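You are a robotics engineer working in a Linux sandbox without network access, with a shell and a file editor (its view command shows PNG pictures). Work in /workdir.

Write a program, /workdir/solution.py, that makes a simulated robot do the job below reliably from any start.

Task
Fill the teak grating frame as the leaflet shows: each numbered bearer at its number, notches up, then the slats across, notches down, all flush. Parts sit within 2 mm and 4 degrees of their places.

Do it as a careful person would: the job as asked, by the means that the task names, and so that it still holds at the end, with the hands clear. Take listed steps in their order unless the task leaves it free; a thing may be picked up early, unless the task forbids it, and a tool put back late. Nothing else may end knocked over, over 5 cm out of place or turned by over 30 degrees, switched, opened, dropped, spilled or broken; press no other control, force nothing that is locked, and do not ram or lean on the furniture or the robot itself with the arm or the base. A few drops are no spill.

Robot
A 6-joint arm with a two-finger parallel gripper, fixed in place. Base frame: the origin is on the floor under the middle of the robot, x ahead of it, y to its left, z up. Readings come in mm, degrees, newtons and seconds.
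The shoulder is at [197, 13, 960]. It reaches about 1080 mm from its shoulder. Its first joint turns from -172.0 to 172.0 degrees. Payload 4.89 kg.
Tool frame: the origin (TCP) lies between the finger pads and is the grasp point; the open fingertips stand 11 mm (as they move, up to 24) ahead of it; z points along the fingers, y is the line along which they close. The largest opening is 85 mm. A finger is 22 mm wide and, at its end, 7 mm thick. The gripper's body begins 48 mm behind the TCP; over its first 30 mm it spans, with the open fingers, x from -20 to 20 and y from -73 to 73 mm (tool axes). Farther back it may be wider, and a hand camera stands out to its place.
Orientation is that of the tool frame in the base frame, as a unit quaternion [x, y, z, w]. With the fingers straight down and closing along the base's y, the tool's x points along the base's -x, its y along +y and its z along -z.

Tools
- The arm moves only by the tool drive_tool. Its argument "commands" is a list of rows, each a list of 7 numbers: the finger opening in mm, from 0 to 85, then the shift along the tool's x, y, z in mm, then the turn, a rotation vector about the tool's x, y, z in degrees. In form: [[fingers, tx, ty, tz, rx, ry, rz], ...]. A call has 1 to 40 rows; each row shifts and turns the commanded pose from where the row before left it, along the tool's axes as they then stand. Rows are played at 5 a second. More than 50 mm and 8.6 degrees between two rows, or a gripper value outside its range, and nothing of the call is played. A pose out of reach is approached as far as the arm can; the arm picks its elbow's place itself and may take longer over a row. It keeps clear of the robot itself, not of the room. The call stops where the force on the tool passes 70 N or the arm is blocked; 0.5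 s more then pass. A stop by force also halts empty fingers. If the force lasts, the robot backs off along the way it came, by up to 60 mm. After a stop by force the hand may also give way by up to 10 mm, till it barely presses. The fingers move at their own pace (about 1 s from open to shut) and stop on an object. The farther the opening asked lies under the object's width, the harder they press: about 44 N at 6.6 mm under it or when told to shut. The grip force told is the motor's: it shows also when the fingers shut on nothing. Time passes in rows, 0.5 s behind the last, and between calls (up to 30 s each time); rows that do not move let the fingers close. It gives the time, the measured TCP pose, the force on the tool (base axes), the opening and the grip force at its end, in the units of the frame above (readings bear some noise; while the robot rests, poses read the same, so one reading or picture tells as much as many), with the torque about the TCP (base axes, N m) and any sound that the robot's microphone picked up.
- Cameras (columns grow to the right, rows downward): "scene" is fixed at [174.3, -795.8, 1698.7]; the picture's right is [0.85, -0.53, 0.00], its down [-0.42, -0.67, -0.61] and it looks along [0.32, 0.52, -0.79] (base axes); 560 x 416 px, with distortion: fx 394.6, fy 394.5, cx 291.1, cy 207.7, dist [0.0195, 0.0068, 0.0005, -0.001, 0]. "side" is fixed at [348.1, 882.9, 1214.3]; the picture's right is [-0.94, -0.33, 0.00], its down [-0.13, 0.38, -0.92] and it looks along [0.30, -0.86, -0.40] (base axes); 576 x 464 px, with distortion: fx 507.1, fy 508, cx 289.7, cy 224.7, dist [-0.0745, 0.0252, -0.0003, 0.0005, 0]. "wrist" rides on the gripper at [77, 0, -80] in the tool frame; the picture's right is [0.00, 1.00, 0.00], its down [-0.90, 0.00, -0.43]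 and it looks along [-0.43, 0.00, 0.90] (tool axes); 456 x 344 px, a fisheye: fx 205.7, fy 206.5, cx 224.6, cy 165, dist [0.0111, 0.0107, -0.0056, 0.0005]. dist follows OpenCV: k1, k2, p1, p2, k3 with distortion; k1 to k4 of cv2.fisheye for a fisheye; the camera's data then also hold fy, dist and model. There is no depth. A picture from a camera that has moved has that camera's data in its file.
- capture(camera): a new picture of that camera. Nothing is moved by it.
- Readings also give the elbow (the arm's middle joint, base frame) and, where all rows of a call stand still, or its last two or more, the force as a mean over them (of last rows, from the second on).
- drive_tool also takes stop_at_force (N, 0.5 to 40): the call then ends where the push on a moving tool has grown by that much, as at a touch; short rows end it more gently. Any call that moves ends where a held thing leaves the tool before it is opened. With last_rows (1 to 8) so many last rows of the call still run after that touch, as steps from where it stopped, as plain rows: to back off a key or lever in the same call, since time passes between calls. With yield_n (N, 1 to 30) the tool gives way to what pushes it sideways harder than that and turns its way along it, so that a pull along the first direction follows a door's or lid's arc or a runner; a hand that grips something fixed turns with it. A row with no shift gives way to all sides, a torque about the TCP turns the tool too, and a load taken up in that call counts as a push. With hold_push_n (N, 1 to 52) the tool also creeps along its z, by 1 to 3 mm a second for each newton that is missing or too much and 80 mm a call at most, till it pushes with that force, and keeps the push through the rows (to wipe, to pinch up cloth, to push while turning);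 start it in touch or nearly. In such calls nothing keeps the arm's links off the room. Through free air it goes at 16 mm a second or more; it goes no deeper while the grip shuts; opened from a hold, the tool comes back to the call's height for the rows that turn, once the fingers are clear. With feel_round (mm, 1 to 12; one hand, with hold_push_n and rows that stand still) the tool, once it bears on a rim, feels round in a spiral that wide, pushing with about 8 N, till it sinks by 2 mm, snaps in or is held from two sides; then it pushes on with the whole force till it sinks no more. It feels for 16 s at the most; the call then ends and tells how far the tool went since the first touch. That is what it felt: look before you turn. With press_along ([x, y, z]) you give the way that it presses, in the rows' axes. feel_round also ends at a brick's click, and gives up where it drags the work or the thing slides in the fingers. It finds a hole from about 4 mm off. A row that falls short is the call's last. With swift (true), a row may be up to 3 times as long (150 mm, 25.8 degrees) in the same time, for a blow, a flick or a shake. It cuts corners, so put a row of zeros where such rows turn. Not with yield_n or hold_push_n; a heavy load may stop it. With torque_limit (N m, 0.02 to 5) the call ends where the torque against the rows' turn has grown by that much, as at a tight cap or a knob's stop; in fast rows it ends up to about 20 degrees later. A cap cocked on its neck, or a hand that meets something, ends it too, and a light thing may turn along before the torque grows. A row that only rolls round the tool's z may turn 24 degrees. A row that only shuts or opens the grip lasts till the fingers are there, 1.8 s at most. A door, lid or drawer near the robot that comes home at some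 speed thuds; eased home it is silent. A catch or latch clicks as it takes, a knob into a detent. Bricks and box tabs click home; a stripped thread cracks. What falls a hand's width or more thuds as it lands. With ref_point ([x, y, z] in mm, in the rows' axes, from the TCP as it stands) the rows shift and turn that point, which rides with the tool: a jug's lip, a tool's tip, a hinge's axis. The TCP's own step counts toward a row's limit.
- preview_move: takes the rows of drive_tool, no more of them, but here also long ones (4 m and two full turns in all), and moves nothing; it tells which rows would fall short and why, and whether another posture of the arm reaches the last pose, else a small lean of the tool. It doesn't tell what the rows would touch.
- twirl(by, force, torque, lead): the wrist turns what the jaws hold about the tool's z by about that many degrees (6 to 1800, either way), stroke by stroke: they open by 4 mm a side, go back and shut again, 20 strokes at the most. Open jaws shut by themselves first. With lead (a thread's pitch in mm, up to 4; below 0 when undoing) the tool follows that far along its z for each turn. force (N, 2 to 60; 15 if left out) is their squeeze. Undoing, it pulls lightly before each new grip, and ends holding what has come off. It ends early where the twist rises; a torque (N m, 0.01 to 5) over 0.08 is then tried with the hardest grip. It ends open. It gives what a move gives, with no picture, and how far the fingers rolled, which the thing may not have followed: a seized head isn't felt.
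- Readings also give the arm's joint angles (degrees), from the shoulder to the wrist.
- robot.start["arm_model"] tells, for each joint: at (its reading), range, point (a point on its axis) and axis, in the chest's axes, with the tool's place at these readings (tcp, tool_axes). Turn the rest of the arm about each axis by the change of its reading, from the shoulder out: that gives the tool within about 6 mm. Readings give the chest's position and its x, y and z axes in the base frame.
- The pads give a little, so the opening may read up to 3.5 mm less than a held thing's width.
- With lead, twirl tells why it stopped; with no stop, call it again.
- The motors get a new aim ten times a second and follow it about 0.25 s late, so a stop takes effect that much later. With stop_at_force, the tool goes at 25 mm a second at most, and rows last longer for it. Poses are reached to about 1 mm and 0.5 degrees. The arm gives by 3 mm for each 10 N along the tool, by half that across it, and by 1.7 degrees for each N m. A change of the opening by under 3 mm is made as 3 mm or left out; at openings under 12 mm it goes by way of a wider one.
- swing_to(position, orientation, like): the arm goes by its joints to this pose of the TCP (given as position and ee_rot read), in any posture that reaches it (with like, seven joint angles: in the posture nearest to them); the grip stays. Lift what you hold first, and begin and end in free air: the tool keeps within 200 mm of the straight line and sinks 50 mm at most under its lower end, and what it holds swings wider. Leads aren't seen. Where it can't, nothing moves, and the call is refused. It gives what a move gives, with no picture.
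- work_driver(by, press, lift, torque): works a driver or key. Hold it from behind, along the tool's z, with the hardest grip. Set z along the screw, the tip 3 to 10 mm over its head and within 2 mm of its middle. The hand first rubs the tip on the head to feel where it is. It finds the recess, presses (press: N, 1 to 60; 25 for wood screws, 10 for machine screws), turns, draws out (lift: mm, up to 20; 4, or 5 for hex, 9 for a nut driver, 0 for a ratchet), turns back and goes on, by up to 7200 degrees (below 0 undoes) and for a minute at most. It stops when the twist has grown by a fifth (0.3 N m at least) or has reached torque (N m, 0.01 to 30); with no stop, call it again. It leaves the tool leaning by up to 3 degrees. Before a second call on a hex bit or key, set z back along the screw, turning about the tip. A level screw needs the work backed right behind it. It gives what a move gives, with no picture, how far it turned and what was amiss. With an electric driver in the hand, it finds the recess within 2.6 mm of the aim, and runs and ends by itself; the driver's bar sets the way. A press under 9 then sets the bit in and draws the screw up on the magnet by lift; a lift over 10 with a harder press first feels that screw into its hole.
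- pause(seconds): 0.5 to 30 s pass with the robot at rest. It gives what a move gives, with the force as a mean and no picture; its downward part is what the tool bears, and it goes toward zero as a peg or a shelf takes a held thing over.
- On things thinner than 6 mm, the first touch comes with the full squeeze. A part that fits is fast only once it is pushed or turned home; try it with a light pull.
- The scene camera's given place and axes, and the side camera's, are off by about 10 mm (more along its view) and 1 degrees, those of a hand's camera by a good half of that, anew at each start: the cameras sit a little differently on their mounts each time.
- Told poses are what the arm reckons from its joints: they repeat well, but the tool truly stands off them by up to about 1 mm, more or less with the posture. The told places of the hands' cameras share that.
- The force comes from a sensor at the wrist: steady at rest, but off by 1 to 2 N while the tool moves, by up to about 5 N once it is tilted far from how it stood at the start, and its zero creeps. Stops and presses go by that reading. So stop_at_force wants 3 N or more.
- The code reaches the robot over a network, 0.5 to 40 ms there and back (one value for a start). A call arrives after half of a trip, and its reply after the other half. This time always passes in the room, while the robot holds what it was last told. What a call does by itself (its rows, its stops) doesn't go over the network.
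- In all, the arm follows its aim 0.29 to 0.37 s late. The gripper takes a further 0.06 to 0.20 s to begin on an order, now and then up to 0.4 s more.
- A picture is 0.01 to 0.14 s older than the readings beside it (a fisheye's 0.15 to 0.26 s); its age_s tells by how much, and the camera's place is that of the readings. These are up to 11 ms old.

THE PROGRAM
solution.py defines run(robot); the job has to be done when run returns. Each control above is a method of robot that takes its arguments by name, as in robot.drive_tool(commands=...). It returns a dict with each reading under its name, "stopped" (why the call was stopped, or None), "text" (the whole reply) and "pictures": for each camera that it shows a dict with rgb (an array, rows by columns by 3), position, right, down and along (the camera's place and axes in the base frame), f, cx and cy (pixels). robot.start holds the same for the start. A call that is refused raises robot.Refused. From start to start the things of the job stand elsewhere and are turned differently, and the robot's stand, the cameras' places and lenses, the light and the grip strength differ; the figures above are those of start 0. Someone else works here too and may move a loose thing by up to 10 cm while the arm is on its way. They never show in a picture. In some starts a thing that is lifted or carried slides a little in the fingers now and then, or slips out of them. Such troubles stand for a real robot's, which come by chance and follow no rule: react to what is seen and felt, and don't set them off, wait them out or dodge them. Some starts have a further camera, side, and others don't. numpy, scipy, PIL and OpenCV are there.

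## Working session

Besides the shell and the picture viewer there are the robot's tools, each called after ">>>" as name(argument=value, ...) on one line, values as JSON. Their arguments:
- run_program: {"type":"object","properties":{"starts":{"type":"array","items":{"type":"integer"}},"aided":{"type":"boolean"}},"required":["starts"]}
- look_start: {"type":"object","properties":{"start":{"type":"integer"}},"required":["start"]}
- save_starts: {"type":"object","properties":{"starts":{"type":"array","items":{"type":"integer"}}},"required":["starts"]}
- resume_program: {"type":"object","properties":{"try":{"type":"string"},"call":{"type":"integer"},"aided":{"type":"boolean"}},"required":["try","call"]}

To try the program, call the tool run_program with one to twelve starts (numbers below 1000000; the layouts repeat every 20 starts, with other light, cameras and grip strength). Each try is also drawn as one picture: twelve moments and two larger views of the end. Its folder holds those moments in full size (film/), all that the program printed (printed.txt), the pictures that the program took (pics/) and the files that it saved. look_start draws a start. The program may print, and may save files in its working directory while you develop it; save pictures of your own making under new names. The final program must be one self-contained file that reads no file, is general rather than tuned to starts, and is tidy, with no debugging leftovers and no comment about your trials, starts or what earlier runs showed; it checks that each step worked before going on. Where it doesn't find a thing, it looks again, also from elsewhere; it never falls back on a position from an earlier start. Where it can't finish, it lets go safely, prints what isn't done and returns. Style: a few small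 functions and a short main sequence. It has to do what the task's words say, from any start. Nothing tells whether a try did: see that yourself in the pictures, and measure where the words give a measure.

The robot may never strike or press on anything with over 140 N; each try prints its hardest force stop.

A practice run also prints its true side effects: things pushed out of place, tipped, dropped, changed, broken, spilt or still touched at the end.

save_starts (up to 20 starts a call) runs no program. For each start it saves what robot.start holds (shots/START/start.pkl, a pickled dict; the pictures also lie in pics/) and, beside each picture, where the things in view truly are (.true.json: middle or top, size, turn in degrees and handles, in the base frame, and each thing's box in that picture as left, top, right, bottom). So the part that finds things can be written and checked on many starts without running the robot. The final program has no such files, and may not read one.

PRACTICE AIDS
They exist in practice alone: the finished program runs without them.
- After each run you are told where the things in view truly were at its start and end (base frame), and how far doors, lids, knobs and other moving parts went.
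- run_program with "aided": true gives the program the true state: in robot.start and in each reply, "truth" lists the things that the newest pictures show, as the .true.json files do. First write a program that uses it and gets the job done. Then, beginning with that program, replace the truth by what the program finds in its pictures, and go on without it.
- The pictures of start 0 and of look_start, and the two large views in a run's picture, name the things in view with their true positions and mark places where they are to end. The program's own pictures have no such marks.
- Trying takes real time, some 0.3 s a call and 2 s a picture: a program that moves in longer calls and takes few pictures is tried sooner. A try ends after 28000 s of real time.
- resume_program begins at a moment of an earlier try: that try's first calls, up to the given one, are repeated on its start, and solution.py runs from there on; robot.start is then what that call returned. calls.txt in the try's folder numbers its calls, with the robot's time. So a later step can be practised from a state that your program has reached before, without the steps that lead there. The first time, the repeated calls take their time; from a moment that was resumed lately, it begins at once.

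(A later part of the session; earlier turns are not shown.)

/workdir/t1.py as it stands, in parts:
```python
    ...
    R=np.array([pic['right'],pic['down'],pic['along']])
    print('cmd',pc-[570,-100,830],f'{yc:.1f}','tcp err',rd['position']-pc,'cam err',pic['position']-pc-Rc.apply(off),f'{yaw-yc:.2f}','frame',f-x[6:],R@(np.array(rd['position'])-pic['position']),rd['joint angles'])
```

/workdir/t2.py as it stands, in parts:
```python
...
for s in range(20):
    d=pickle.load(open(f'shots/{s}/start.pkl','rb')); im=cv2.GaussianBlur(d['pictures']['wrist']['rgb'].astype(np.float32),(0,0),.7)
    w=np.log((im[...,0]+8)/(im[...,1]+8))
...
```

View /workdir/v/a.png

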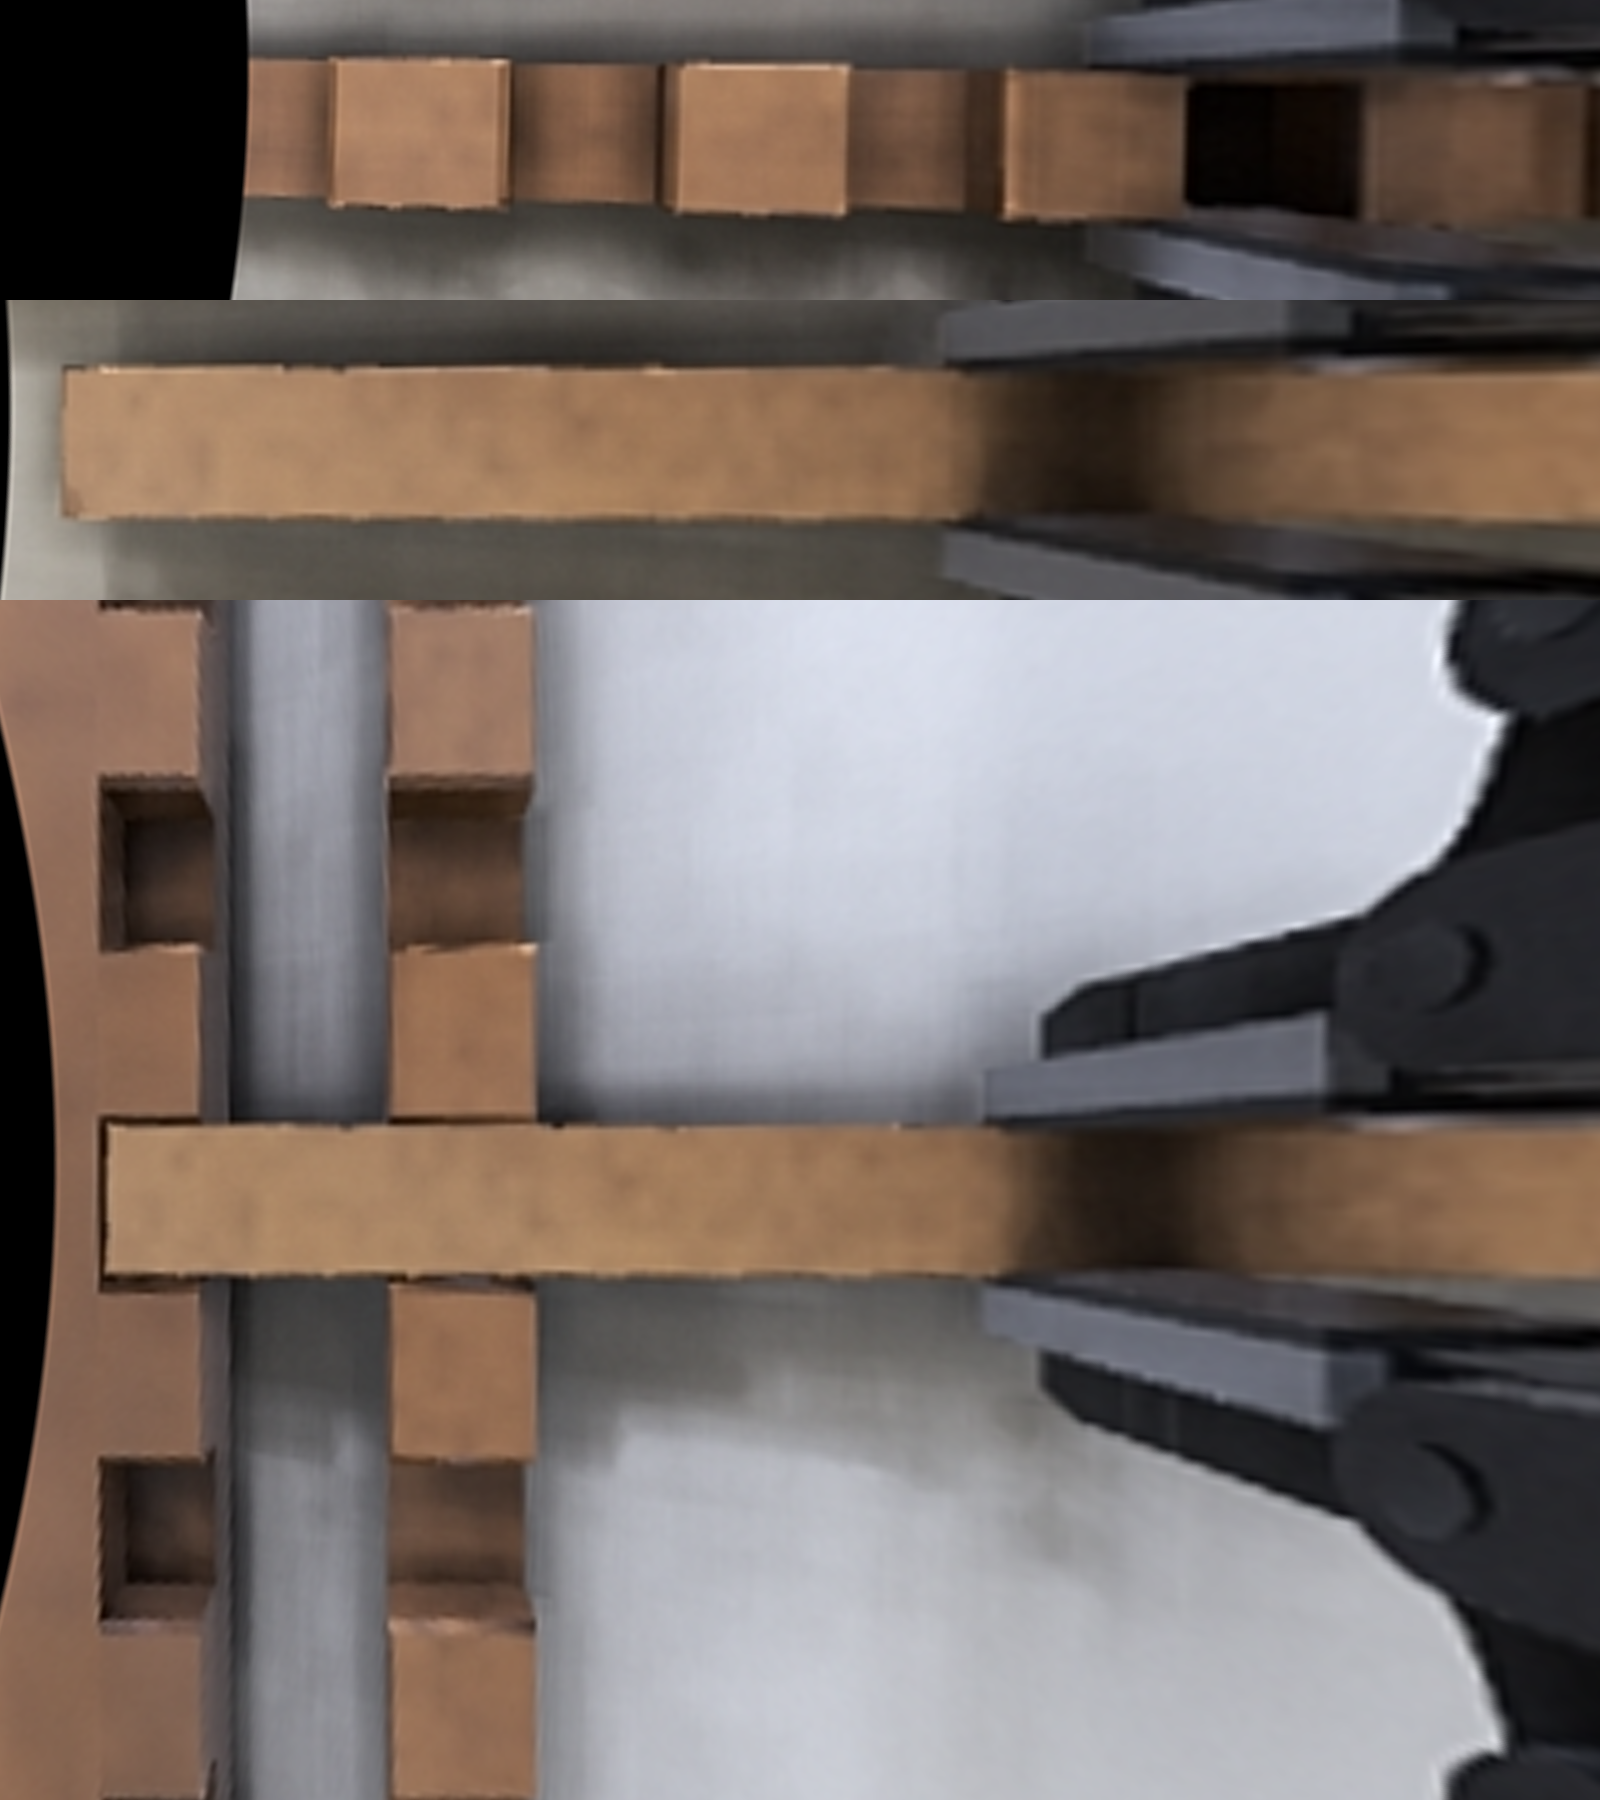

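View /workdir/v/b.png

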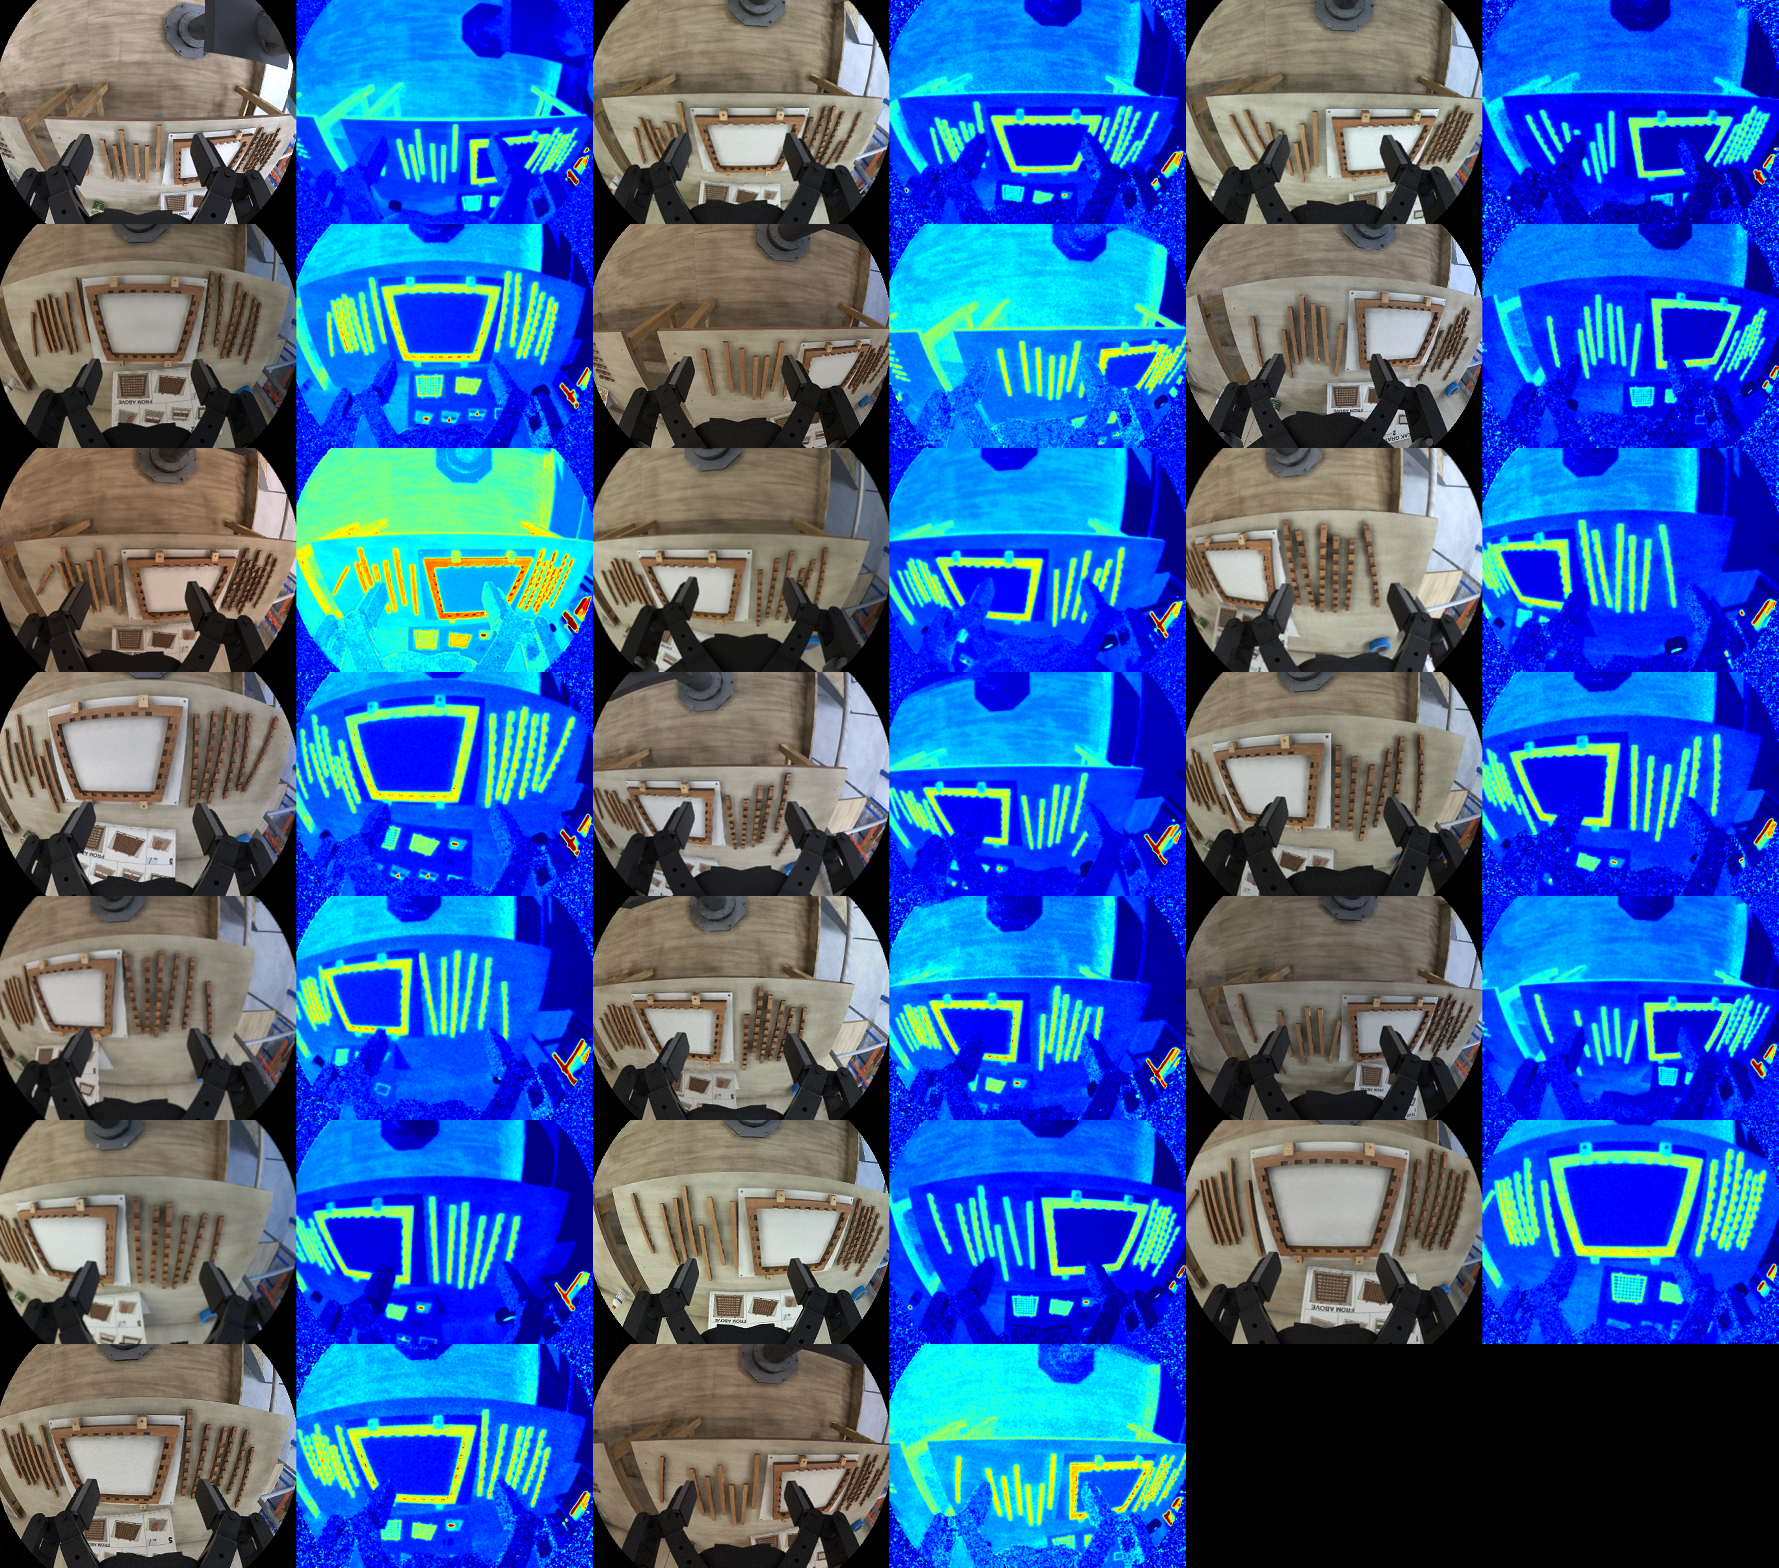

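```bash
cd /workdir; cat > solution.py <<'E'
"""Fill the teak grating frame: bearers 1 to 6, then the seven slats from left to right.

Lengths are in mm, angles in degrees. A pose is [x, y, z, yaw]. The hand always points
straight down; its own frame has the TCP as origin, z up and the camera on the -x side.
"""
from dataclasses import dataclass

import cv2
import numpy as np
from scipy.optimize import least_squares
from scipy.spatial.transform import Rotation

# The kit. The frame's x runs from its long rail to its short one, and its z = 0 is its top.
PITCH, WIDTH, HEIGHT, SLOT, TONGUE = 34.0, 15.0, 18.0, 16.6, 10.0
INNER_X, INNER_Y, TAPER, RAIL = 111.6, 138.8, 0.15, 28.1
FRAME_HEIGHT, BOARD_Y = 27.0, 205.0
SLAT_LENGTH = 241.8
BEARER_LENGTHS = 319.5 - 2 * TAPER * PITCH * np.arange(6)

TIP = 24.0          # the nearly shut fingertips stand this far under the TCP
NARROW = 23.0       # opening that fits round one bar and between its neighbours
WORK_HEIGHT = 765   # first guess at the frame's top; measured before anything is touched
FLIP = Rotation.from_euler("y", 180, degrees=True)


class Trouble(Exception):
    """The job cannot go on."""


def log(*a):
    print(*[np.round(x, 2).tolist() if isinstance(x, (np.ndarray, float)) else x for x in a])


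# ---------------------------------------------------------------- poses

def turn(yaw):
    c, s = np.cos(np.radians(yaw)), np.sin(np.radians(yaw))
    return np.array([[c, -s, 0], [s, c, 0], [0, 0, 1]])


def compose(pose, local):
    """The pose `local`, given in the axes of `pose`, in the axes that `pose` is given in."""
    return np.r_[pose[:3] + turn(pose[3]) @ local[:3], pose[3] + local[3]]


def inverse(pose):
    return np.r_[-turn(-pose[3]) @ pose[:3], -pose[3]]


def wrap(angle, period=360):
    return (angle + period / 2) % period - period / 2


# ---------------------------------------------------------------- the arm

class Arm:
    def __init__(self, robot):
        self.robot, self.reading, self.opening = robot, robot.start, 85.0

    @property
    def axes(self):
        return Rotation.from_quat(self.reading["ee_rot"]) * FLIP

    @property
    def pose(self):
        ahead = self.axes.apply([1, 0, 0])
        return np.r_[self.reading["position"], np.degrees(np.arctan2(ahead[1], ahead[0]))]

    def drive(self, rows, **guard):
        """Play the rows and come to rest; False where the arm was stopped."""
        rows = [[self.opening, *map(float, row)] for row in [*rows, np.zeros(6)]]
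        for first in range(0, len(rows), 40):
            self.reading = self.robot.drive_tool(commands=rows[first:first + 40], **guard)
            if self.reading["stopped"]:
                if not guard: log("   STOP", self.reading["stopped"])
                return False
        return True

    def move(self, *poses, step=40.0):
        """Go in straight lines through the poses."""
        place, axes, rows = self.pose[:3], self.axes * FLIP, []
        for pose in poses:
            shift = pose[:3] - place
            spin = (axes.inv() * Rotation.from_matrix(turn(pose[3])) * FLIP).as_rotvec(degrees=True)
            count = int(max(np.linalg.norm(shift) / step, np.linalg.norm(spin) / 8)) + 1
            for _ in range(count):
                rows.append(np.r_[axes.inv().apply(shift), spin] / count)
                axes = axes * Rotation.from_rotvec(spin / count, degrees=True)
            place = pose[:3]
        return self.drive(rows)

    def settle(self, pose, tolerance=0.3):
        """Reach a pose closely. Joints stick over tiny steps, so each try takes a run-up."""
        for k in range(6):
            self.move(pose + [2, 2, 3, 1], pose)
            error = self.pose - pose
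            if np.hypot(*error[:2]) < tolerance and abs(wrap(error[3])) < tolerance / 3:
                break
        log("   settle", k, error)

    def rise(self, z, step=20.0):
        count = int(abs(z - self.pose[2]) / step) + 1
        return self.drive([[0, 0, (self.pose[2] - z) / count, 0, 0, 0]] * count)

    def lower(self, z, force=4.0, step=2.0):
        """Go straight down to z; False where something was met on the way."""
        count = int(abs(z - self.pose[2]) / step) + 1
        return self.drive([[0, 0, (self.pose[2] - z) / count, 0, 0, 0]] * count, stop_at_force=force)

    def fingers(self, opening):
        self.opening = opening
        self.drive([np.zeros(6)])

    def touch(self, lowest):
        """Press down lightly with the fingertips; the height of what they meet, or None."""
        if self.lower(lowest + TIP):
            return None
        self.drive([[0, 0, 1, 0, 0, 0]] * 2)
        return self.pose[2] - TIP


# ---------------------------------------------------------------- pictures

class View:
    """A wrist picture. `fix` (turn and shift in the camera's axes) corrects the told mounting."""

    def __init__(self, picture, hand, opening):
        self.lens, self.hand, self.opening = picture, hand, opening
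        self.place = np.array(picture["position"], float)
        self.axes = Rotation.from_matrix(np.array([picture[k] for k in ("right", "down", "along")]).T)
        self.rgb = cv2.GaussianBlur(picture["rgb"].astype(np.float32), (0, 0), 0.6)
        self.fix = np.zeros(6)

    def centre(self):
        return self.place + self.axes.apply(self.fix[3:])

    def project(self, points):
        axes = self.axes * Rotation.from_rotvec(self.fix[:3], degrees=True)
        ray = (points - self.centre()) @ axes.as_matrix()
        radius = np.hypot(ray[..., 0], ray[..., 1]) + 1e-9
        angle = np.arctan2(radius, ray[..., 2])
        scale = angle * np.polyval([*self.lens["dist"][::-1], 1], angle ** 2) / radius
        return (ray[..., :2] * scale[..., None] * [self.lens["f"], self.lens["fy"]]
                + [self.lens["cx"], self.lens["cy"]])

    def sees(self, points):
        """Which points lie inside the picture and are not behind the hand."""
        pixel = self.project(points)
        rows, columns = self.rgb.shape[:2]
        inside = ((np.hypot(pixel[..., 0] - self.lens["cx"], pixel[..., 1] - self.lens["cy"]) < 0.48 * columns)
                  & (pixel[..., 1] > 3) & (pixel[..., 1] < rows - 4))
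        eye = (self.centre() - self.hand[:3]) @ turn(self.hand[3])
        ray = (points - self.centre()) @ turn(self.hand[3])
        slope = ray[..., 1:] / np.maximum(ray[..., :1], 1e-6)
        before = eye[2] + slope[..., 1] * (-14 - eye[0]) < -TIP - 2
        between = ((abs(eye[1] + slope[..., 0] * (12 - eye[0])) < self.opening / 2 - 1.5)
                   & (eye[2] + slope[..., 1] * (20 - eye[0]) < 42))
        return inside & (before | between)

    def sample(self, pixels):
        pixels = pixels.astype(np.float32)
        return cv2.remap(self.rgb, pixels[..., 0], pixels[..., 1], cv2.INTER_CUBIC)

    def teak(self, points):
        """How teak-coloured a grid of points looks, from 0 to 1; NaN where it is not seen."""
        def redness(rgb):
            return np.log((np.maximum(rgb[..., 0], 0) + 8) / (np.maximum(rgb[..., 1], 0) + 8))
        upper = self.rgb[:len(self.rgb) * 2 // 3]
        pale = np.percentile(redness(upper)[upper[..., 1] > np.median(upper[..., 1])], 30)
        value = np.clip((redness(self.sample(self.project(points))) - pale - 0.08) / 0.22, 0, 1)
        return np.where(self.sees(points), value, np.nan)


def grid(centre, half_x, half_y, cell):
    x, y = np.meshgrid(np.arange(-half_x, half_x + 1, cell), np.arange(-half_y, half_y + 1, cell), indexing="ij")
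    return np.stack([x, y, 0 * x], -1) + centre[:3]


def edge(start, end, normal, count):
    """Sample points (x, y, z and the outward normal) along an upper edge of an upright face."""
    along = np.linspace(start, end, count + 2)[1:-1]
    return np.hstack([along, np.tile([*normal, 0] / np.hypot(*normal), (count, 1))])


def mirrored(edges, *axes):
    edges = np.vstack(edges)
    for axis in axes:
        edges = np.vstack([edges, edges * np.where(np.arange(6) % 3 == axis, -1, 1)])
    return edges


def frame_edges():
    half, back = SLOT / 2, INNER_X + TONGUE
    rails = [edge((INNER_X + RAIL, 0, 0), (INNER_X + RAIL, 75, 0), (1, 0), 8)]
    for y in PITCH * np.arange(3.0):
        rails += [edge((INNER_X, y + half, 0), (INNER_X, y + PITCH - half, 0), (-1, 0), 3)]
    sides = [edge((-135, INNER_Y + RAIL + 135 * TAPER, 0), (135, INNER_Y + RAIL - 135 * TAPER, 0), (TAPER, 1), 25)]
    for y in PITCH * np.arange(-3.0, 4):
        sides += [mirrored([edge((back, y - half, 0), (back, y + half, 0), (-1, 0), 2),
                            edge((INNER_X, y + half, 0), (back, y + half, 0), (0, -1), 2)], 0)]
        ends = [(x, INNER_Y - TAPER * x, 0) for x in (y - PITCH / 2 + half, y + PITCH / 2 - half)]
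        sides += [edge(*ends, (-TAPER, -1), 3)]
    for x in PITCH * np.arange(-2.5, 3):
        for side in (-1, 1):
            wall, mouth = x + side * half, INNER_Y - TAPER * (x + side * half)
            sides += [edge((wall, mouth, 0), (wall, mouth + TONGUE, 0), (-side, 0), 2)]
    return np.vstack([mirrored(rails, 0, 1), mirrored(sides, 1)])


def bar_edges(length, notched):
    """The edges round a bar's top, whose middle is the origin."""
    end, side = length / 2, WIDTH / 2
    edges = [edge((end, 0, 0), (end, side, 0), (1, 0), 3)]
    if not notched:
        return mirrored(edges + [edge((0, side, 0), (end, side, 0), (0, 1), 20)], 0, 1)
    starts = PITCH * np.arange(4) + SLOT / 2
    for start, stop in zip(starts, [*starts[1:] - SLOT, end]):
        edges += [edge((start, side, 0), (stop, side, 0), (0, 1), int((stop - start) / 4)),
                  edge((start, 0, 0), (start, side, 0), (-1, 0), 1)]
        if stop < end:
            edges += [edge((stop, 0, 0), (stop, side, 0), (1, 0), 1)]
    return mirrored(edges, 0, 1)


def placed(edges, pose):
    axes = turn(pose[3]).T
    return np.hstack([edges[:, :3] @ axes + pose[:3], edges[:, 3:] @ axes])


class Match:
    """Where a view shows the given edges, each sought within `reach` pixels across itself."""

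    def __init__(self, view, edges, reach):
        points, normals = edges[:, :3], edges[:, 3:]
        pixel = view.project(points)
        along = view.project(points + np.cross([0, 0, 0.5], normals)) - pixel
        along /= np.linalg.norm(along, axis=1, keepdims=True)
        across = along[:, ::-1] * [-1, 1]
        scale = ((view.project(points + normals) - pixel) * across).sum(1)
        across *= np.sign(scale)[:, None]
        steps = np.arange(-reach - 1, reach + 1.1, 0.25)
        line = pixel[:, None] + steps[:, None] * across[:, None]
        profile = sum(view.sample(line + k * along[:, None]) for k in (-1, 0, 1)) / 3
        contrast, steps = np.linalg.norm(profile[:, 4:] - profile[:, :-4], axis=2), steps[2:-2]
        left, middle, right = contrast[:, :-2], contrast[:, 1:-1], contrast[:, 2:]
        peaks = middle * (middle >= left) * (middle > right)
        best = np.arange(len(edges)), np.argmax(peaks * np.exp(-0.5 * (steps[1:-1] / reach) ** 2), axis=1)
        bend = np.minimum(left[best] - 2 * middle[best] + right[best], -1e-6)
        offset = steps[1:-1][best[1]] + 0.125 * (left[best] - right[best]) / bend
        # An upright face that shows as a thin strip blurs into its own upper edge.
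        face = ((view.project(points - [0, 0, HEIGHT / 2]) - pixel) * across).sum(1)
        self.visible = view.sees(points) & (abs(scale) > 0.3) & ((face < 0.2) | (face > 3))
        self.found = self.visible & (peaks[best] > 5)
        self.view, self.across, self.pixel = view, across, pixel + offset[:, None] * across

    def errors(self, edges):
        return ((self.view.project(edges[:, :3]) - self.pixel) * self.across).sum(1)


def fit(views, model, start, spread, reaches):
    """Adjust the numbers `start`, each known to about `spread`, till model(numbers) lies on the
    pictures' edges. Gives the numbers and, by view and edge, 1 (seen there), 0 (not) or NaN (hidden)."""
    numbers = start = np.array(start, float)

    def errors(values):
        edges = model(values)
        return np.concatenate([m.errors(edges)[m.found] for m in matches] + [0.3 * (values - start) / spread])

    for reach in reaches:
        edges = model(numbers)
        matches = [Match(view, edges, reach) for view in views]
        numbers = least_squares(errors, numbers, loss="cauchy", f_scale=reach / 5, max_nfev=12).x
    edges = model(numbers)
    return numbers, np.array([np.where(m.visible, m.found & (abs(m.errors(edges)) < 1), np.nan) for m in matches])


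def share(support):
    seen = support[~np.isnan(support)]
    return seen.mean() if len(seen) else 0.0


# ---------------------------------------------------------------- the frame

def frame_zone(points, margin):
    """Which points, in the frame's axes, lie within the frame's opening grown by the margin."""
    x, y = points[..., 0], points[..., 1]
    return (abs(x) < INNER_X + margin) & (abs(y) < INNER_Y - TAPER * x + margin)


def spot_frame(view, heights):
    """The frame's rough pose in one view, or None."""
    best, pose, cell = 0.45, None, 4
    patch = grid(np.zeros(3), 240, 240, cell)
    for z in heights:
        points = grid(np.r_[view.centre()[:2], z] + [100, 0, 0], 600, 600, cell)
        teak = np.nan_to_num(view.teak(points) - 0.5).astype(np.float32)
        for yaw in range(-180, 180, 3):
            local = patch @ turn(yaw)
            rails = frame_zone(local, RAIL) & ~frame_zone(local, 0)
            around = frame_zone(local, RAIL + 12) & ~rails & ~frame_zone(local, -40)
            pattern = (rails / rails.sum() - around / around.sum()).astype(np.float32)
            _, score, _, (column, row) = cv2.minMaxLoc(cv2.matchTemplate(teak, pattern, cv2.TM_CCORR))
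            if score > best:
                best, pose = score, np.r_[points[row + len(patch) // 2, column + len(patch) // 2], yaw]
    log("spot", best, pose)
    return pose


@dataclass
class Bar:
    pose: np.ndarray    # the middle of its top
    length: float

    @property
    def notched(self):
        return self.length > SLAT_LENGTH + 10


def strips(points, cell):
    """Split a patch of teak into straight strips of a bar's width: (middle, yaw, length)."""
    while len(points) * cell ** 2 > 0.5 * SLAT_LENGTH * WIDTH:
        best = 0, 0, 0
        pattern = np.r_[[-1] * 6, [1] * 15, [-1] * 6]
        for yaw in np.arange(-90, 90, 1.0):
            across = points @ turn(yaw)[:2, 1]
            low = across.min() - 30
            score = np.convolve(np.bincount((across - low + 0.5).astype(int), minlength=len(pattern)), pattern, "same")
            best = max(best, (score.max(), yaw, low + score.argmax()))
        score, yaw, middle = best
        if score * cell ** 2 < 0.3 * SLAT_LENGTH * WIDTH:
            return
        along, across = (points @ turn(yaw)[:2, :2] - [0, middle]).T
        ordered = np.sort(along[abs(across) < 5])
        run = max(np.split(ordered, np.flatnonzero(np.diff(ordered) > 8) + 1), key=len)
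        yield turn(yaw)[:2, :2] @ [(run[0] + run[-1]) / 2, middle], yaw, run[-1] - run[0] + cell
        points = points[(abs(across) > WIDTH / 2 + 2) | (along < run[0]) | (along > run[-1])]


class Job:
    def __init__(self, robot):
        self.robot, self.arm = robot, Arm(robot)
        self.fix, self.mounts = np.zeros(6), []
        self.frame, self.loose = None, []

    def look(self):
        arm = self.arm
        view = View(self.robot.capture(camera="wrist")["pictures"]["wrist"], arm.pose, arm.reading["width"])
        view.fix = self.fix
        self.mounts.append((arm.axes.inv().apply(view.place - arm.pose[:3]), (arm.axes.inv() * view.axes).as_quat()))
        return view

    def look_at_hand(self):
        """A view whose coordinates are those of the hand."""
        view = self.look()
        places, axes = zip(*self.mounts)
        view.place, view.axes, view.hand = np.mean(places, axis=0), Rotation.from_quat(axes).mean(), np.zeros(4)
        return view

    def over_frame(self, x, y, z, yaw=0):
        return compose(self.frame, np.array([x, y, z, yaw], float))

    def find_frame(self):
        arm, high = self.arm, WORK_HEIGHT + 320
        arm.rise(max(high, arm.pose[2]))
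        for x, y in (650, 0), (750, 0), (650, 300), (650, -300), (500, 0):
            arm.move(np.array([x, y, high, 0]))
            self.frame = spot_frame(self.look(), WORK_HEIGHT + np.array([-30, 0, 30]))
            if self.frame is not None:
                arm.move(self.over_frame(30, 0, 240))
                view = self.look()
                self.frame, support = fit([view], lambda pose: placed(frame_edges(), pose), self.frame, 30, (9, 6, 4, 3, 2))
                log("frame", self.frame, share(support))
                if share(support) > 0.6:
                    return view
                arm.rise(high)
        raise Trouble("the frame was not found")

    def calibrate(self, first_view):
        """Measure the frame and the camera's mounting together, from the postures of the work."""
        arm, views, edges = self.arm, [first_view], frame_edges()

        def model(numbers):
            self.fix[:] = numbers[4:]
            return placed(edges, numbers[:4])

        def refit(height_spread, reaches):
            spread = np.array([30, 30, height_spread, 5, 1, 1, 1, 8, 8, 8])
            numbers, support = fit(views, model, np.r_[self.frame, self.fix], spread, reaches)
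            self.frame = numbers[:4]
            log("calib", numbers, np.array([share(s) for s in support]))
            return min(map(share, support))

        for yaw in 30, 60:
            arm.move(self.over_frame(0, 0, 170, yaw))
            views.append(self.look())
            refit(3, (7, 4, 2))
        for spot in (60, 20, 90, 90), (-60, -20, 90, 90), (0, 0, 110, -60), (-30, -70, 80, 0), (-30, 70, 80, 0):
            arm.move(self.over_frame(*spot))
            views.append(self.look())
            refit(3, (5, 2))
        arm.opening = 0.0
        arm.move(self.over_frame(-INNER_X - RAIL / 2 - 4, 0, TIP + 30))
        top = arm.touch(self.frame[2] - 30)
        arm.rise(self.frame[2] + 100)
        if top is None:
            raise Trouble("the frame's top was not felt")
        self.fix[3:] += first_view.axes.inv().apply([0, 0, top - self.frame[2]])
        self.frame[2] = top
        if refit(0.001, (3, 2, 1.5)) < 0.5:
            raise Trouble("the frame could not be measured")

    def survey(self):
        """Find the loose bars on the bench."""
        arm, views = self.arm, []
        arm.opening = 85.0
        arm.rise(self.frame[2] + 290)
        for y in 560, 410, 260, -260, -410, -560:
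            arm.move(self.over_frame(0, y, 290))
            views.append(self.look())
        self.loose = self.find_bars(views, self.frame, 480, 800)
        for b in self.loose: log("loose", b.pose, b.length)

    def find_bars(self, views, around, half_x, half_y):
        cell, top = 1.5, self.frame[2] - FRAME_HEIGHT + HEIGHT
        points = grid(np.r_[around[:2], top - HEIGHT / 2], half_x, half_y, cell)
        teak = np.fmin.reduce([view.teak(points) for view in views]) > 0.5
        teak &= ~frame_zone((points - self.frame[:3]) @ turn(self.frame[3]), RAIL + 8)
        count, labels = cv2.connectedComponents(teak.astype(np.uint8))
        bars = []
        for label in np.flatnonzero(np.bincount(labels.ravel()) > 500)[1:]:
            for middle, yaw, length in strips(points[labels == label][:, :2], cell):
                if SLAT_LENGTH - 15 < length < BEARER_LENGTHS[0] + 15:
                    bars.append(Bar(np.r_[middle, top, yaw], length))
        return bars

    def measure(self, bar, view, length_spread):
        """Fit a lying bar to a close view; False where it is not there."""
        shape = bar_edges(bar.length, bar.notched)
        ends = abs(shape[:, 0]) > bar.length / 2 - 0.01

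        def model(numbers):
            edges = shape.copy()
            edges[ends, 0] *= numbers[4] / bar.length
            return placed(edges, numbers[:4])

        spread = np.array([10, 10, 0.01, 5, length_spread])
        numbers, support = fit([view], model, np.r_[bar.pose, bar.length], spread, (5, 3, 2))
        log("   measure", numbers, share(support), share(support[:, ends]))
        if share(support) < 0.6 or share(support[:, ends]) < 0.5:
            return False
        bar.pose, bar.length = numbers[:4], numbers[4]
        return True

    def pick(self, length, grip):
        """Take the loose bar of this length; its pose in the hand, or None."""
        arm = self.arm
        fitting = [bar for bar in self.loose if abs(bar.length - length) < (5 if length > SLAT_LENGTH else 12)]
        if not fitting:
            return None
        bar = min(fitting, key=lambda bar: abs(bar.pose[1] - self.frame[1]))
        self.loose = [other for other in self.loose if other is not bar]
        arm.opening = NARROW
        above = compose(bar.pose, np.array([-25, 0, 150, 0]))
        arm.move(np.r_[arm.pose[:2], above[2], arm.pose[3]], above)
        if not self.measure(bar, self.look(), 10) or abs(bar.length - length) > 4:
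            return None
        bar.length = length
        arm.move(compose(bar.pose, inverse(grip)) + [0, 0, 25, 0])
        if not self.measure(bar, self.look(), 0.01):
            return None
        target = compose(bar.pose, inverse(grip))
        arm.settle(target + [0, 0, 18, 0], 0.6)
        if not arm.lower(target[2], force=6, step=4):
            arm.rise(above[2])
            return None
        arm.fingers(0.0)
        held = compose(inverse(arm.pose), bar.pose) * [1, 0, 1, 0]
        log("   grip", arm.reading["width"], held)
        held = self.check_hand(length, held)
        arm.rise(self.frame[2] + 25 + HEIGHT - grip[2])
        return self.check_hand(length, held) if held is not None else None

    def check_hand(self, length, held):
        if not 10 < self.arm.reading["width"] < 17:
            log("   LOST", self.arm.reading["width"])
            return None
        shape = bar_edges(length, length > SLAT_LENGTH)
        ends = abs(shape[:, 3]) > 0.5
        numbers, support = fit([self.look_at_hand()], lambda pose: placed(shape, pose), held, np.array([10, 3, 0.01, 3]), (5, 3, 2))
        log("   hand", numbers, numbers - held, share(support), share(support[:, ends]), self.arm.reading["width"])
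        return numbers

    def insert(self, length, held, seat):
        arm = self.arm
        notched = length > SLAT_LENGTH
        target = compose(seat, inverse(held))
        z = arm.pose[2]
        arm.move(np.r_[self.frame[0], arm.pose[1], z, arm.pose[3]], np.r_[target[:2], z, target[3]])
        for dx, dy in (0, 0), (0, 0), (0.6, 0), (-0.6, 0), (0, 0.6), (0, -0.6):
            held = self.check_hand(length, held)
            if held is None:
                return False
            target = compose(compose(seat, np.array([dx, dy, 0, 0])), inverse(held))
            arm.settle(target + [0, 0, HEIGHT + 3, 0])
            goal = target[2] + 0.7 if notched else self.frame[2] + TIP + 0.7
            free = arm.lower(goal, step=1.5)
            log("   insert", free, arm.pose - target, arm.pose[2] - goal, arm.reading["force"], arm.reading["moment"])
            if arm.pose[2] < goal + 1.2:
                arm.fingers(NARROW)
                arm.rise(self.frame[2] + TIP + 20)
                return True
            arm.rise(target[2] + HEIGHT + 10)
        raise Trouble("a bar would not go in")

    def press(self, seat):
        arm = self.arm
        arm.opening = 0.0
        arm.move(seat + [0, 0, TIP + 15, 0])
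        top = arm.touch(self.frame[2] - 4)
        log("   press", top and top - self.frame[2], arm.reading["force"])
        arm.rise(self.frame[2] + TIP + 40)
        return top is not None and top < self.frame[2] + 1.2


def run(robot):
    job = Job(robot)
    try:
        job.calibrate(job.find_frame())
        job.survey()
        parts = [(f"bearer {i + 1}", BEARER_LENGTHS[i], [PITCH * (i - 2.5), 0, 0, 90], [0, 0, 12 - TIP, 0]) for i in range(6)]
        parts += [(f"slat {i + 1}", SLAT_LENGTH, [0, PITCH * (3 - i), 0, 0], [29, 0, 5.5 - TIP, 0]) for i in range(7)]
        for name, length, seat, grip in parts:
            seat = job.over_frame(*seat)
            for attempt in range(3):
                log(name, job.arm.reading["time_s"])
                held = job.pick(length, np.array(grip, float))
                if held is not None and job.insert(length, held, seat):
                    job.press(seat)
                    break
                log("RETRY")
                job.arm.fingers(NARROW)
                robot.capture(camera="scene")
                job.survey()
            else:
                raise Trouble(name + " is not in")
    except Trouble as trouble:
        print("Not done:", trouble)
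    job.arm.rise(job.arm.pose[2] + 120)
    job.look()
E
```

```text
(no output)
```

>>> run_program(starts=[0])

```text
start 0: the program ran to its end; ended at 28 s after 25 calls; force stops 6, the hardest at 79 N; side effects: none; picture: runs/006_start0/film.png
truly, at the start (base frame, mm): grating bearer middle [647.0, 232.0, 749.0], turned -1.0 degrees; grating bearer middle [704.0, 382.0, 749.0], turned 174.0 degrees; grating bearer middle [585.0, 130.0, 749.0], turned -6.0 degrees; grating bearer middle [629.0, 273.0, 749.0], turned 0.0 degrees; grating bearer middle [611.0, 189.0, 749.0], turned 1.0 degrees; grating bearer middle [591.0, 323.0, 749.0], turned 1.0 degrees; grating slat middle [519.0, -338.0, 749.0], turned 1.0 degrees; grating slat middle [608.0, -380.0, 749.0], turned 0.0 degrees; grating slat middle [600.0, -420.0, 749.0], turned 0.0 degrees; grating slat middle [538.0, -469.0, 749.0], turned 0.0 degrees; grating slat middle [608.0, -500.0, 749.0], turned 0.0 degrees; grating slat middle [584.0, -544.0, 749.0], turned 0.0 degrees; grating slat middle [589.0, -638.0, 749.0], turned 161.0 degrees
truly, at the end (base frame, mm): grating bearer middle [647.0, 232.0, 749.0], turned -1.0 degrees; grating bearer middle [704.0, 382.0, 749.0], turned 174.0 degrees; grating bearer middle [585.0, 130.0, 749.0], turned -6.0 degrees; grating bearer middle [629.0, 273.0, 749.0], turned 0.0 degrees; grating bearer middle [611.0, 189.0, 749.0], turned 1.0 degrees; grating bearer middle [591.0, 323.0, 749.0], turned 1.0 degrees; grating slat middle [519.0, -338.0, 749.0], turned 1.0 degrees; grating slat middle [608.0, -380.0, 749.0], turned 0.0 degrees; grating slat middle [600.0, -420.0, 749.0], turned 0.0 degrees; grating slat middle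 [538.0, -469.0, 749.0], turned 0.0 degrees; grating slat middle [608.0, -500.0, 749.0], turned 0.0 degrees; grating slat middle [584.0, -544.0, 749.0], turned 0.0 degrees; grating slat middle [589.0, -638.0, 749.0], turned 161.0 degrees; leaflet middle [970.0, -95.0, 873.0], turned -92.0 degrees
spot 0.72 [596.6, -107.4, 765.0, 0.0]
frame [596.26, -107.96, 774.56, 0.08] 1.0
calib [599.91, -102.71, 774.54, 0.01, -0.19, 0.48, 0.2, 1.88, 2.28, 0.88] [1.0, 0.99]
calib [602.18, -101.02, 772.67, -2.39, -0.17, -0.52, 2.36, 5.42, 3.93, 3.84] [1.0, 0.98, 1.0]
calib [601.13, -100.4, 434.32, 0.38, -0.2, 0.38, -0.2, 4.19, -142.72, 309.39] [1.0, 0.96, 0.97, 0.92]
   STOP stopped in row 6: the force on the tool passed its limit at 70 N (the readings are from after the stop); the commanded pose is now the measured one
calib [600.98, -100.42, 584.17, 0.22, -0.28, 0.31, -0.05, 4.74, -78.67, 174.07] [1.0, 0.95, 0.97, 0.91, 0.41]
   STOP stopped in row 17: the force on the tool passed its limit at 70 N (the readings are from after the stop); the commanded pose is now the measured one
calib [601.03, -100.47, 600.06, 0.19, -0.31, 0.31, -0.01, 4.67, -72.0, 159.76] [1.0, 0.95, 0.97, 0.92, 0.41, 0.17]
   STOP stopped in row 4: the force on the tool passed its limit at 70 N (the readings are from after the stop); the commanded pose is now the measured one
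calib [601.1, -100.46, 601.58, 0.2, -0.32, 0.34, -0.01, 4.47, -71.37, 158.41] [1.0, 0.96, 0.97, 0.92, 0.42, 0.15, 0.19]
   STOP stopped in row 3: the force on the tool passed its limit at 70 N (the readings are from after the stop); the commanded pose is now the measured one
calib [601.06, -100.5, 616.5, 0.18, -0.32, 0.33, -0.0, 4.59, -65.01, 144.97] [1.0, 0.95, 0.97, 0.92, 0.42, 0.26, 0.1, 0.13]
   STOP stopped in row 3: the force on the tool passed its limit at 70 N (the readings are from after the stop); the commanded pose is now the measured one
   STOP stopped in row 3: the force on the tool passed its limit at 79 N (the readings are from after the stop); the commanded pose is now the measured one
calib [600.63, -100.27, 719.8, 0.11, -0.29, 0.3, 0.08, 5.25, -20.35, 51.76] [0.92, 0.95, 0.98, 0.99, 0.66, 0.26, 0.14, 0.2]
Not done: the frame could not be measured
   STOP stopped in row 3: the held thing left the tool; the commanded pose is now the measured one
```

```bash
cd /workdir; R=$(ls -d runs/*|tail -1); cat $R/printed.txt | head -60
```

```text
spot 0.72 [596.6, -107.4, 765.0, 0.0]
frame [596.26, -107.96, 774.56, 0.08] 1.0
calib [599.91, -102.71, 774.54, 0.01, -0.19, 0.48, 0.2, 1.88, 2.28, 0.88] [1.0, 0.99]
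calib [602.18, -101.02, 772.67, -2.39, -0.17, -0.52, 2.36, 5.42, 3.93, 3.84] [1.0, 0.98, 1.0]
calib [601.13, -100.4, 434.32, 0.38, -0.2, 0.38, -0.2, 4.19, -142.72, 309.39] [1.0, 0.96, 0.97, 0.92]
   STOP stopped in row 6: the force on the tool passed its limit at 70 N (the readings are from after the stop); the commanded pose is now the measured one
calib [600.98, -100.42, 584.17, 0.22, -0.28, 0.31, -0.05, 4.74, -78.67, 174.07] [1.0, 0.95, 0.97, 0.91, 0.41]
   STOP stopped in row 17: the force on the tool passed its limit at 70 N (the readings are from after the stop); the commanded pose is now the measured one
calib [601.03, -100.47, 600.06, 0.19, -0.31, 0.31, -0.01, 4.67, -72.0, 159.76] [1.0, 0.95, 0.97, 0.92, 0.41, 0.17]
   STOP stopped in row 4: the force on the tool passed its limit at 70 N (the readings are from after the stop); the commanded pose is now the measured one
calib [601.1, -100.46, 601.58, 0.2, -0.32, 0.34, -0.01, 4.47, -71.37, 158.41] [1.0, 0.96, 0.97, 0.92, 0.42, 0.15, 0.19]
   STOP stopped in row 3: the force on the tool passed its limit at 70 N (the readings are from after the stop); the commanded pose is now the measured one
calib [601.06, -100.5, 616.5, 0.18, -0.32, 0.33, -0.0, 4.59, -65.01, 144.97] [1.0, 0.95, 0.97, 0.92, 0.42, 0.26, 0.1, 0.13]
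   STOP stopped in row 3: the force on the tool passed its limit at 70 N (the readings are from after the stop); the commanded pose is now the measured one
   STOP stopped in row 3: the force on the tool passed its limit at 79 N (the readings are from after the stop); the commanded pose is now the measured one
calib [600.63, -100.27, 719.8, 0.11, -0.29, 0.3, 0.08, 5.25, -20.35, 51.76] [0.92, 0.95, 0.98, 0.99, 0.66, 0.26, 0.14, 0.2]
Not done: the frame could not be measured
   STOP stopped in row 3: the held thing left the tool; the commanded pose is now the measured one
```

```bash
cd /workdir; python3 - <<'E'
s=open('solution.py').read()
a=s.index("    numbers = start = np.array(start, float)"); b=s.index("    edges = model(numbers)\n    return numbers, np.array")
s=s[:a]+'''    numbers = start = np.array(start, float)
    stiffness = np.ones(len(start)) / np.square(spread)

    def errors(values):
        edges = model(values)
        return np.concatenate([m.errors(edges)[m.found] for m in matches])

    for reach in reaches:
        edges = model(numbers)
        matches = [Match(view, edges, reach) for view in views]
        now = errors(numbers)
        slopes = np.array([(errors(numbers + step) - now) / 0.01 for step in 0.01 * np.eye(len(start))])
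        change = np.zeros(len(start))
        for width in np.geomspace(reach, reach / 5, 8):
            weighted = slopes / (1 + ((now + change @ slopes) / width) ** 2)
            change = np.linalg.solve(weighted @ slopes.T + np.diag(stiffness),
                                     stiffness * (start - numbers) - weighted @ now)
        numbers = numbers + change
'''+s[b:]
s=s.replace("from scipy.optimize import least_squares\n","")
a=s.index("    def calibrate"); b=s.index("    def survey")
s=s[:a]+'''    def calibrate(self, first_view):
        """Feel the frame's height, then measure its pose and the camera's mounting together."""
        arm, views, edges = self.arm, [first_view], frame_edges()
        arm.opening = 0.0
        arm.move(self.over_frame(-INNER_X - RAIL / 2 - 4, 0, TIP + 40))
        top = arm.touch(self.frame[2] - 25)
        if top is None:
            raise Trouble("the frame's top was not felt")
        log("top", top)
        self.fix[3:] = first_view.axes.inv().apply([0, 0, top - self.frame[2]])
        self.frame[2] = top
        arm.rise(top + 100)
        arm.opening = 85.0

        def model(numbers):
            self.fix[:] = numbers[4:]
            return placed(edges, numbers[:4])

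        for spot in ((-30, 70, 80, 0), (-30, -70, 80, 0), (0, 0, 130, -30), (0, 0, 130, 45),
                     (60, 20, 80, 90), (-60, -20, 80, 90)):
            arm.move(self.over_frame(*spot))
            views.append(self.look())
            numbers, support = fit(views, model, np.r_[self.frame, self.fix], [5, 5, 1e-3, 1, .5, .5, .5, 5, 5, 5], (7, 4, 2, 1.5))
            self.frame = numbers[:4]
            log("calib", numbers, np.array([share(s) for s in support]))
        if min(map(share, support)) < 0.6:
            raise Trouble("the frame could not be measured")

'''+s[b:]
s=s.replace('''                if not guard: log("   STOP", self.reading["stopped"])
''','''                if not guard: log("   STOP", self.reading["stopped"])
                if not guard and "left the tool" not in self.reading["stopped"]:
                    raise Trouble("the arm met something")
''')
open('solution.py','w').write(s)
E
```

```text
(no output)
```

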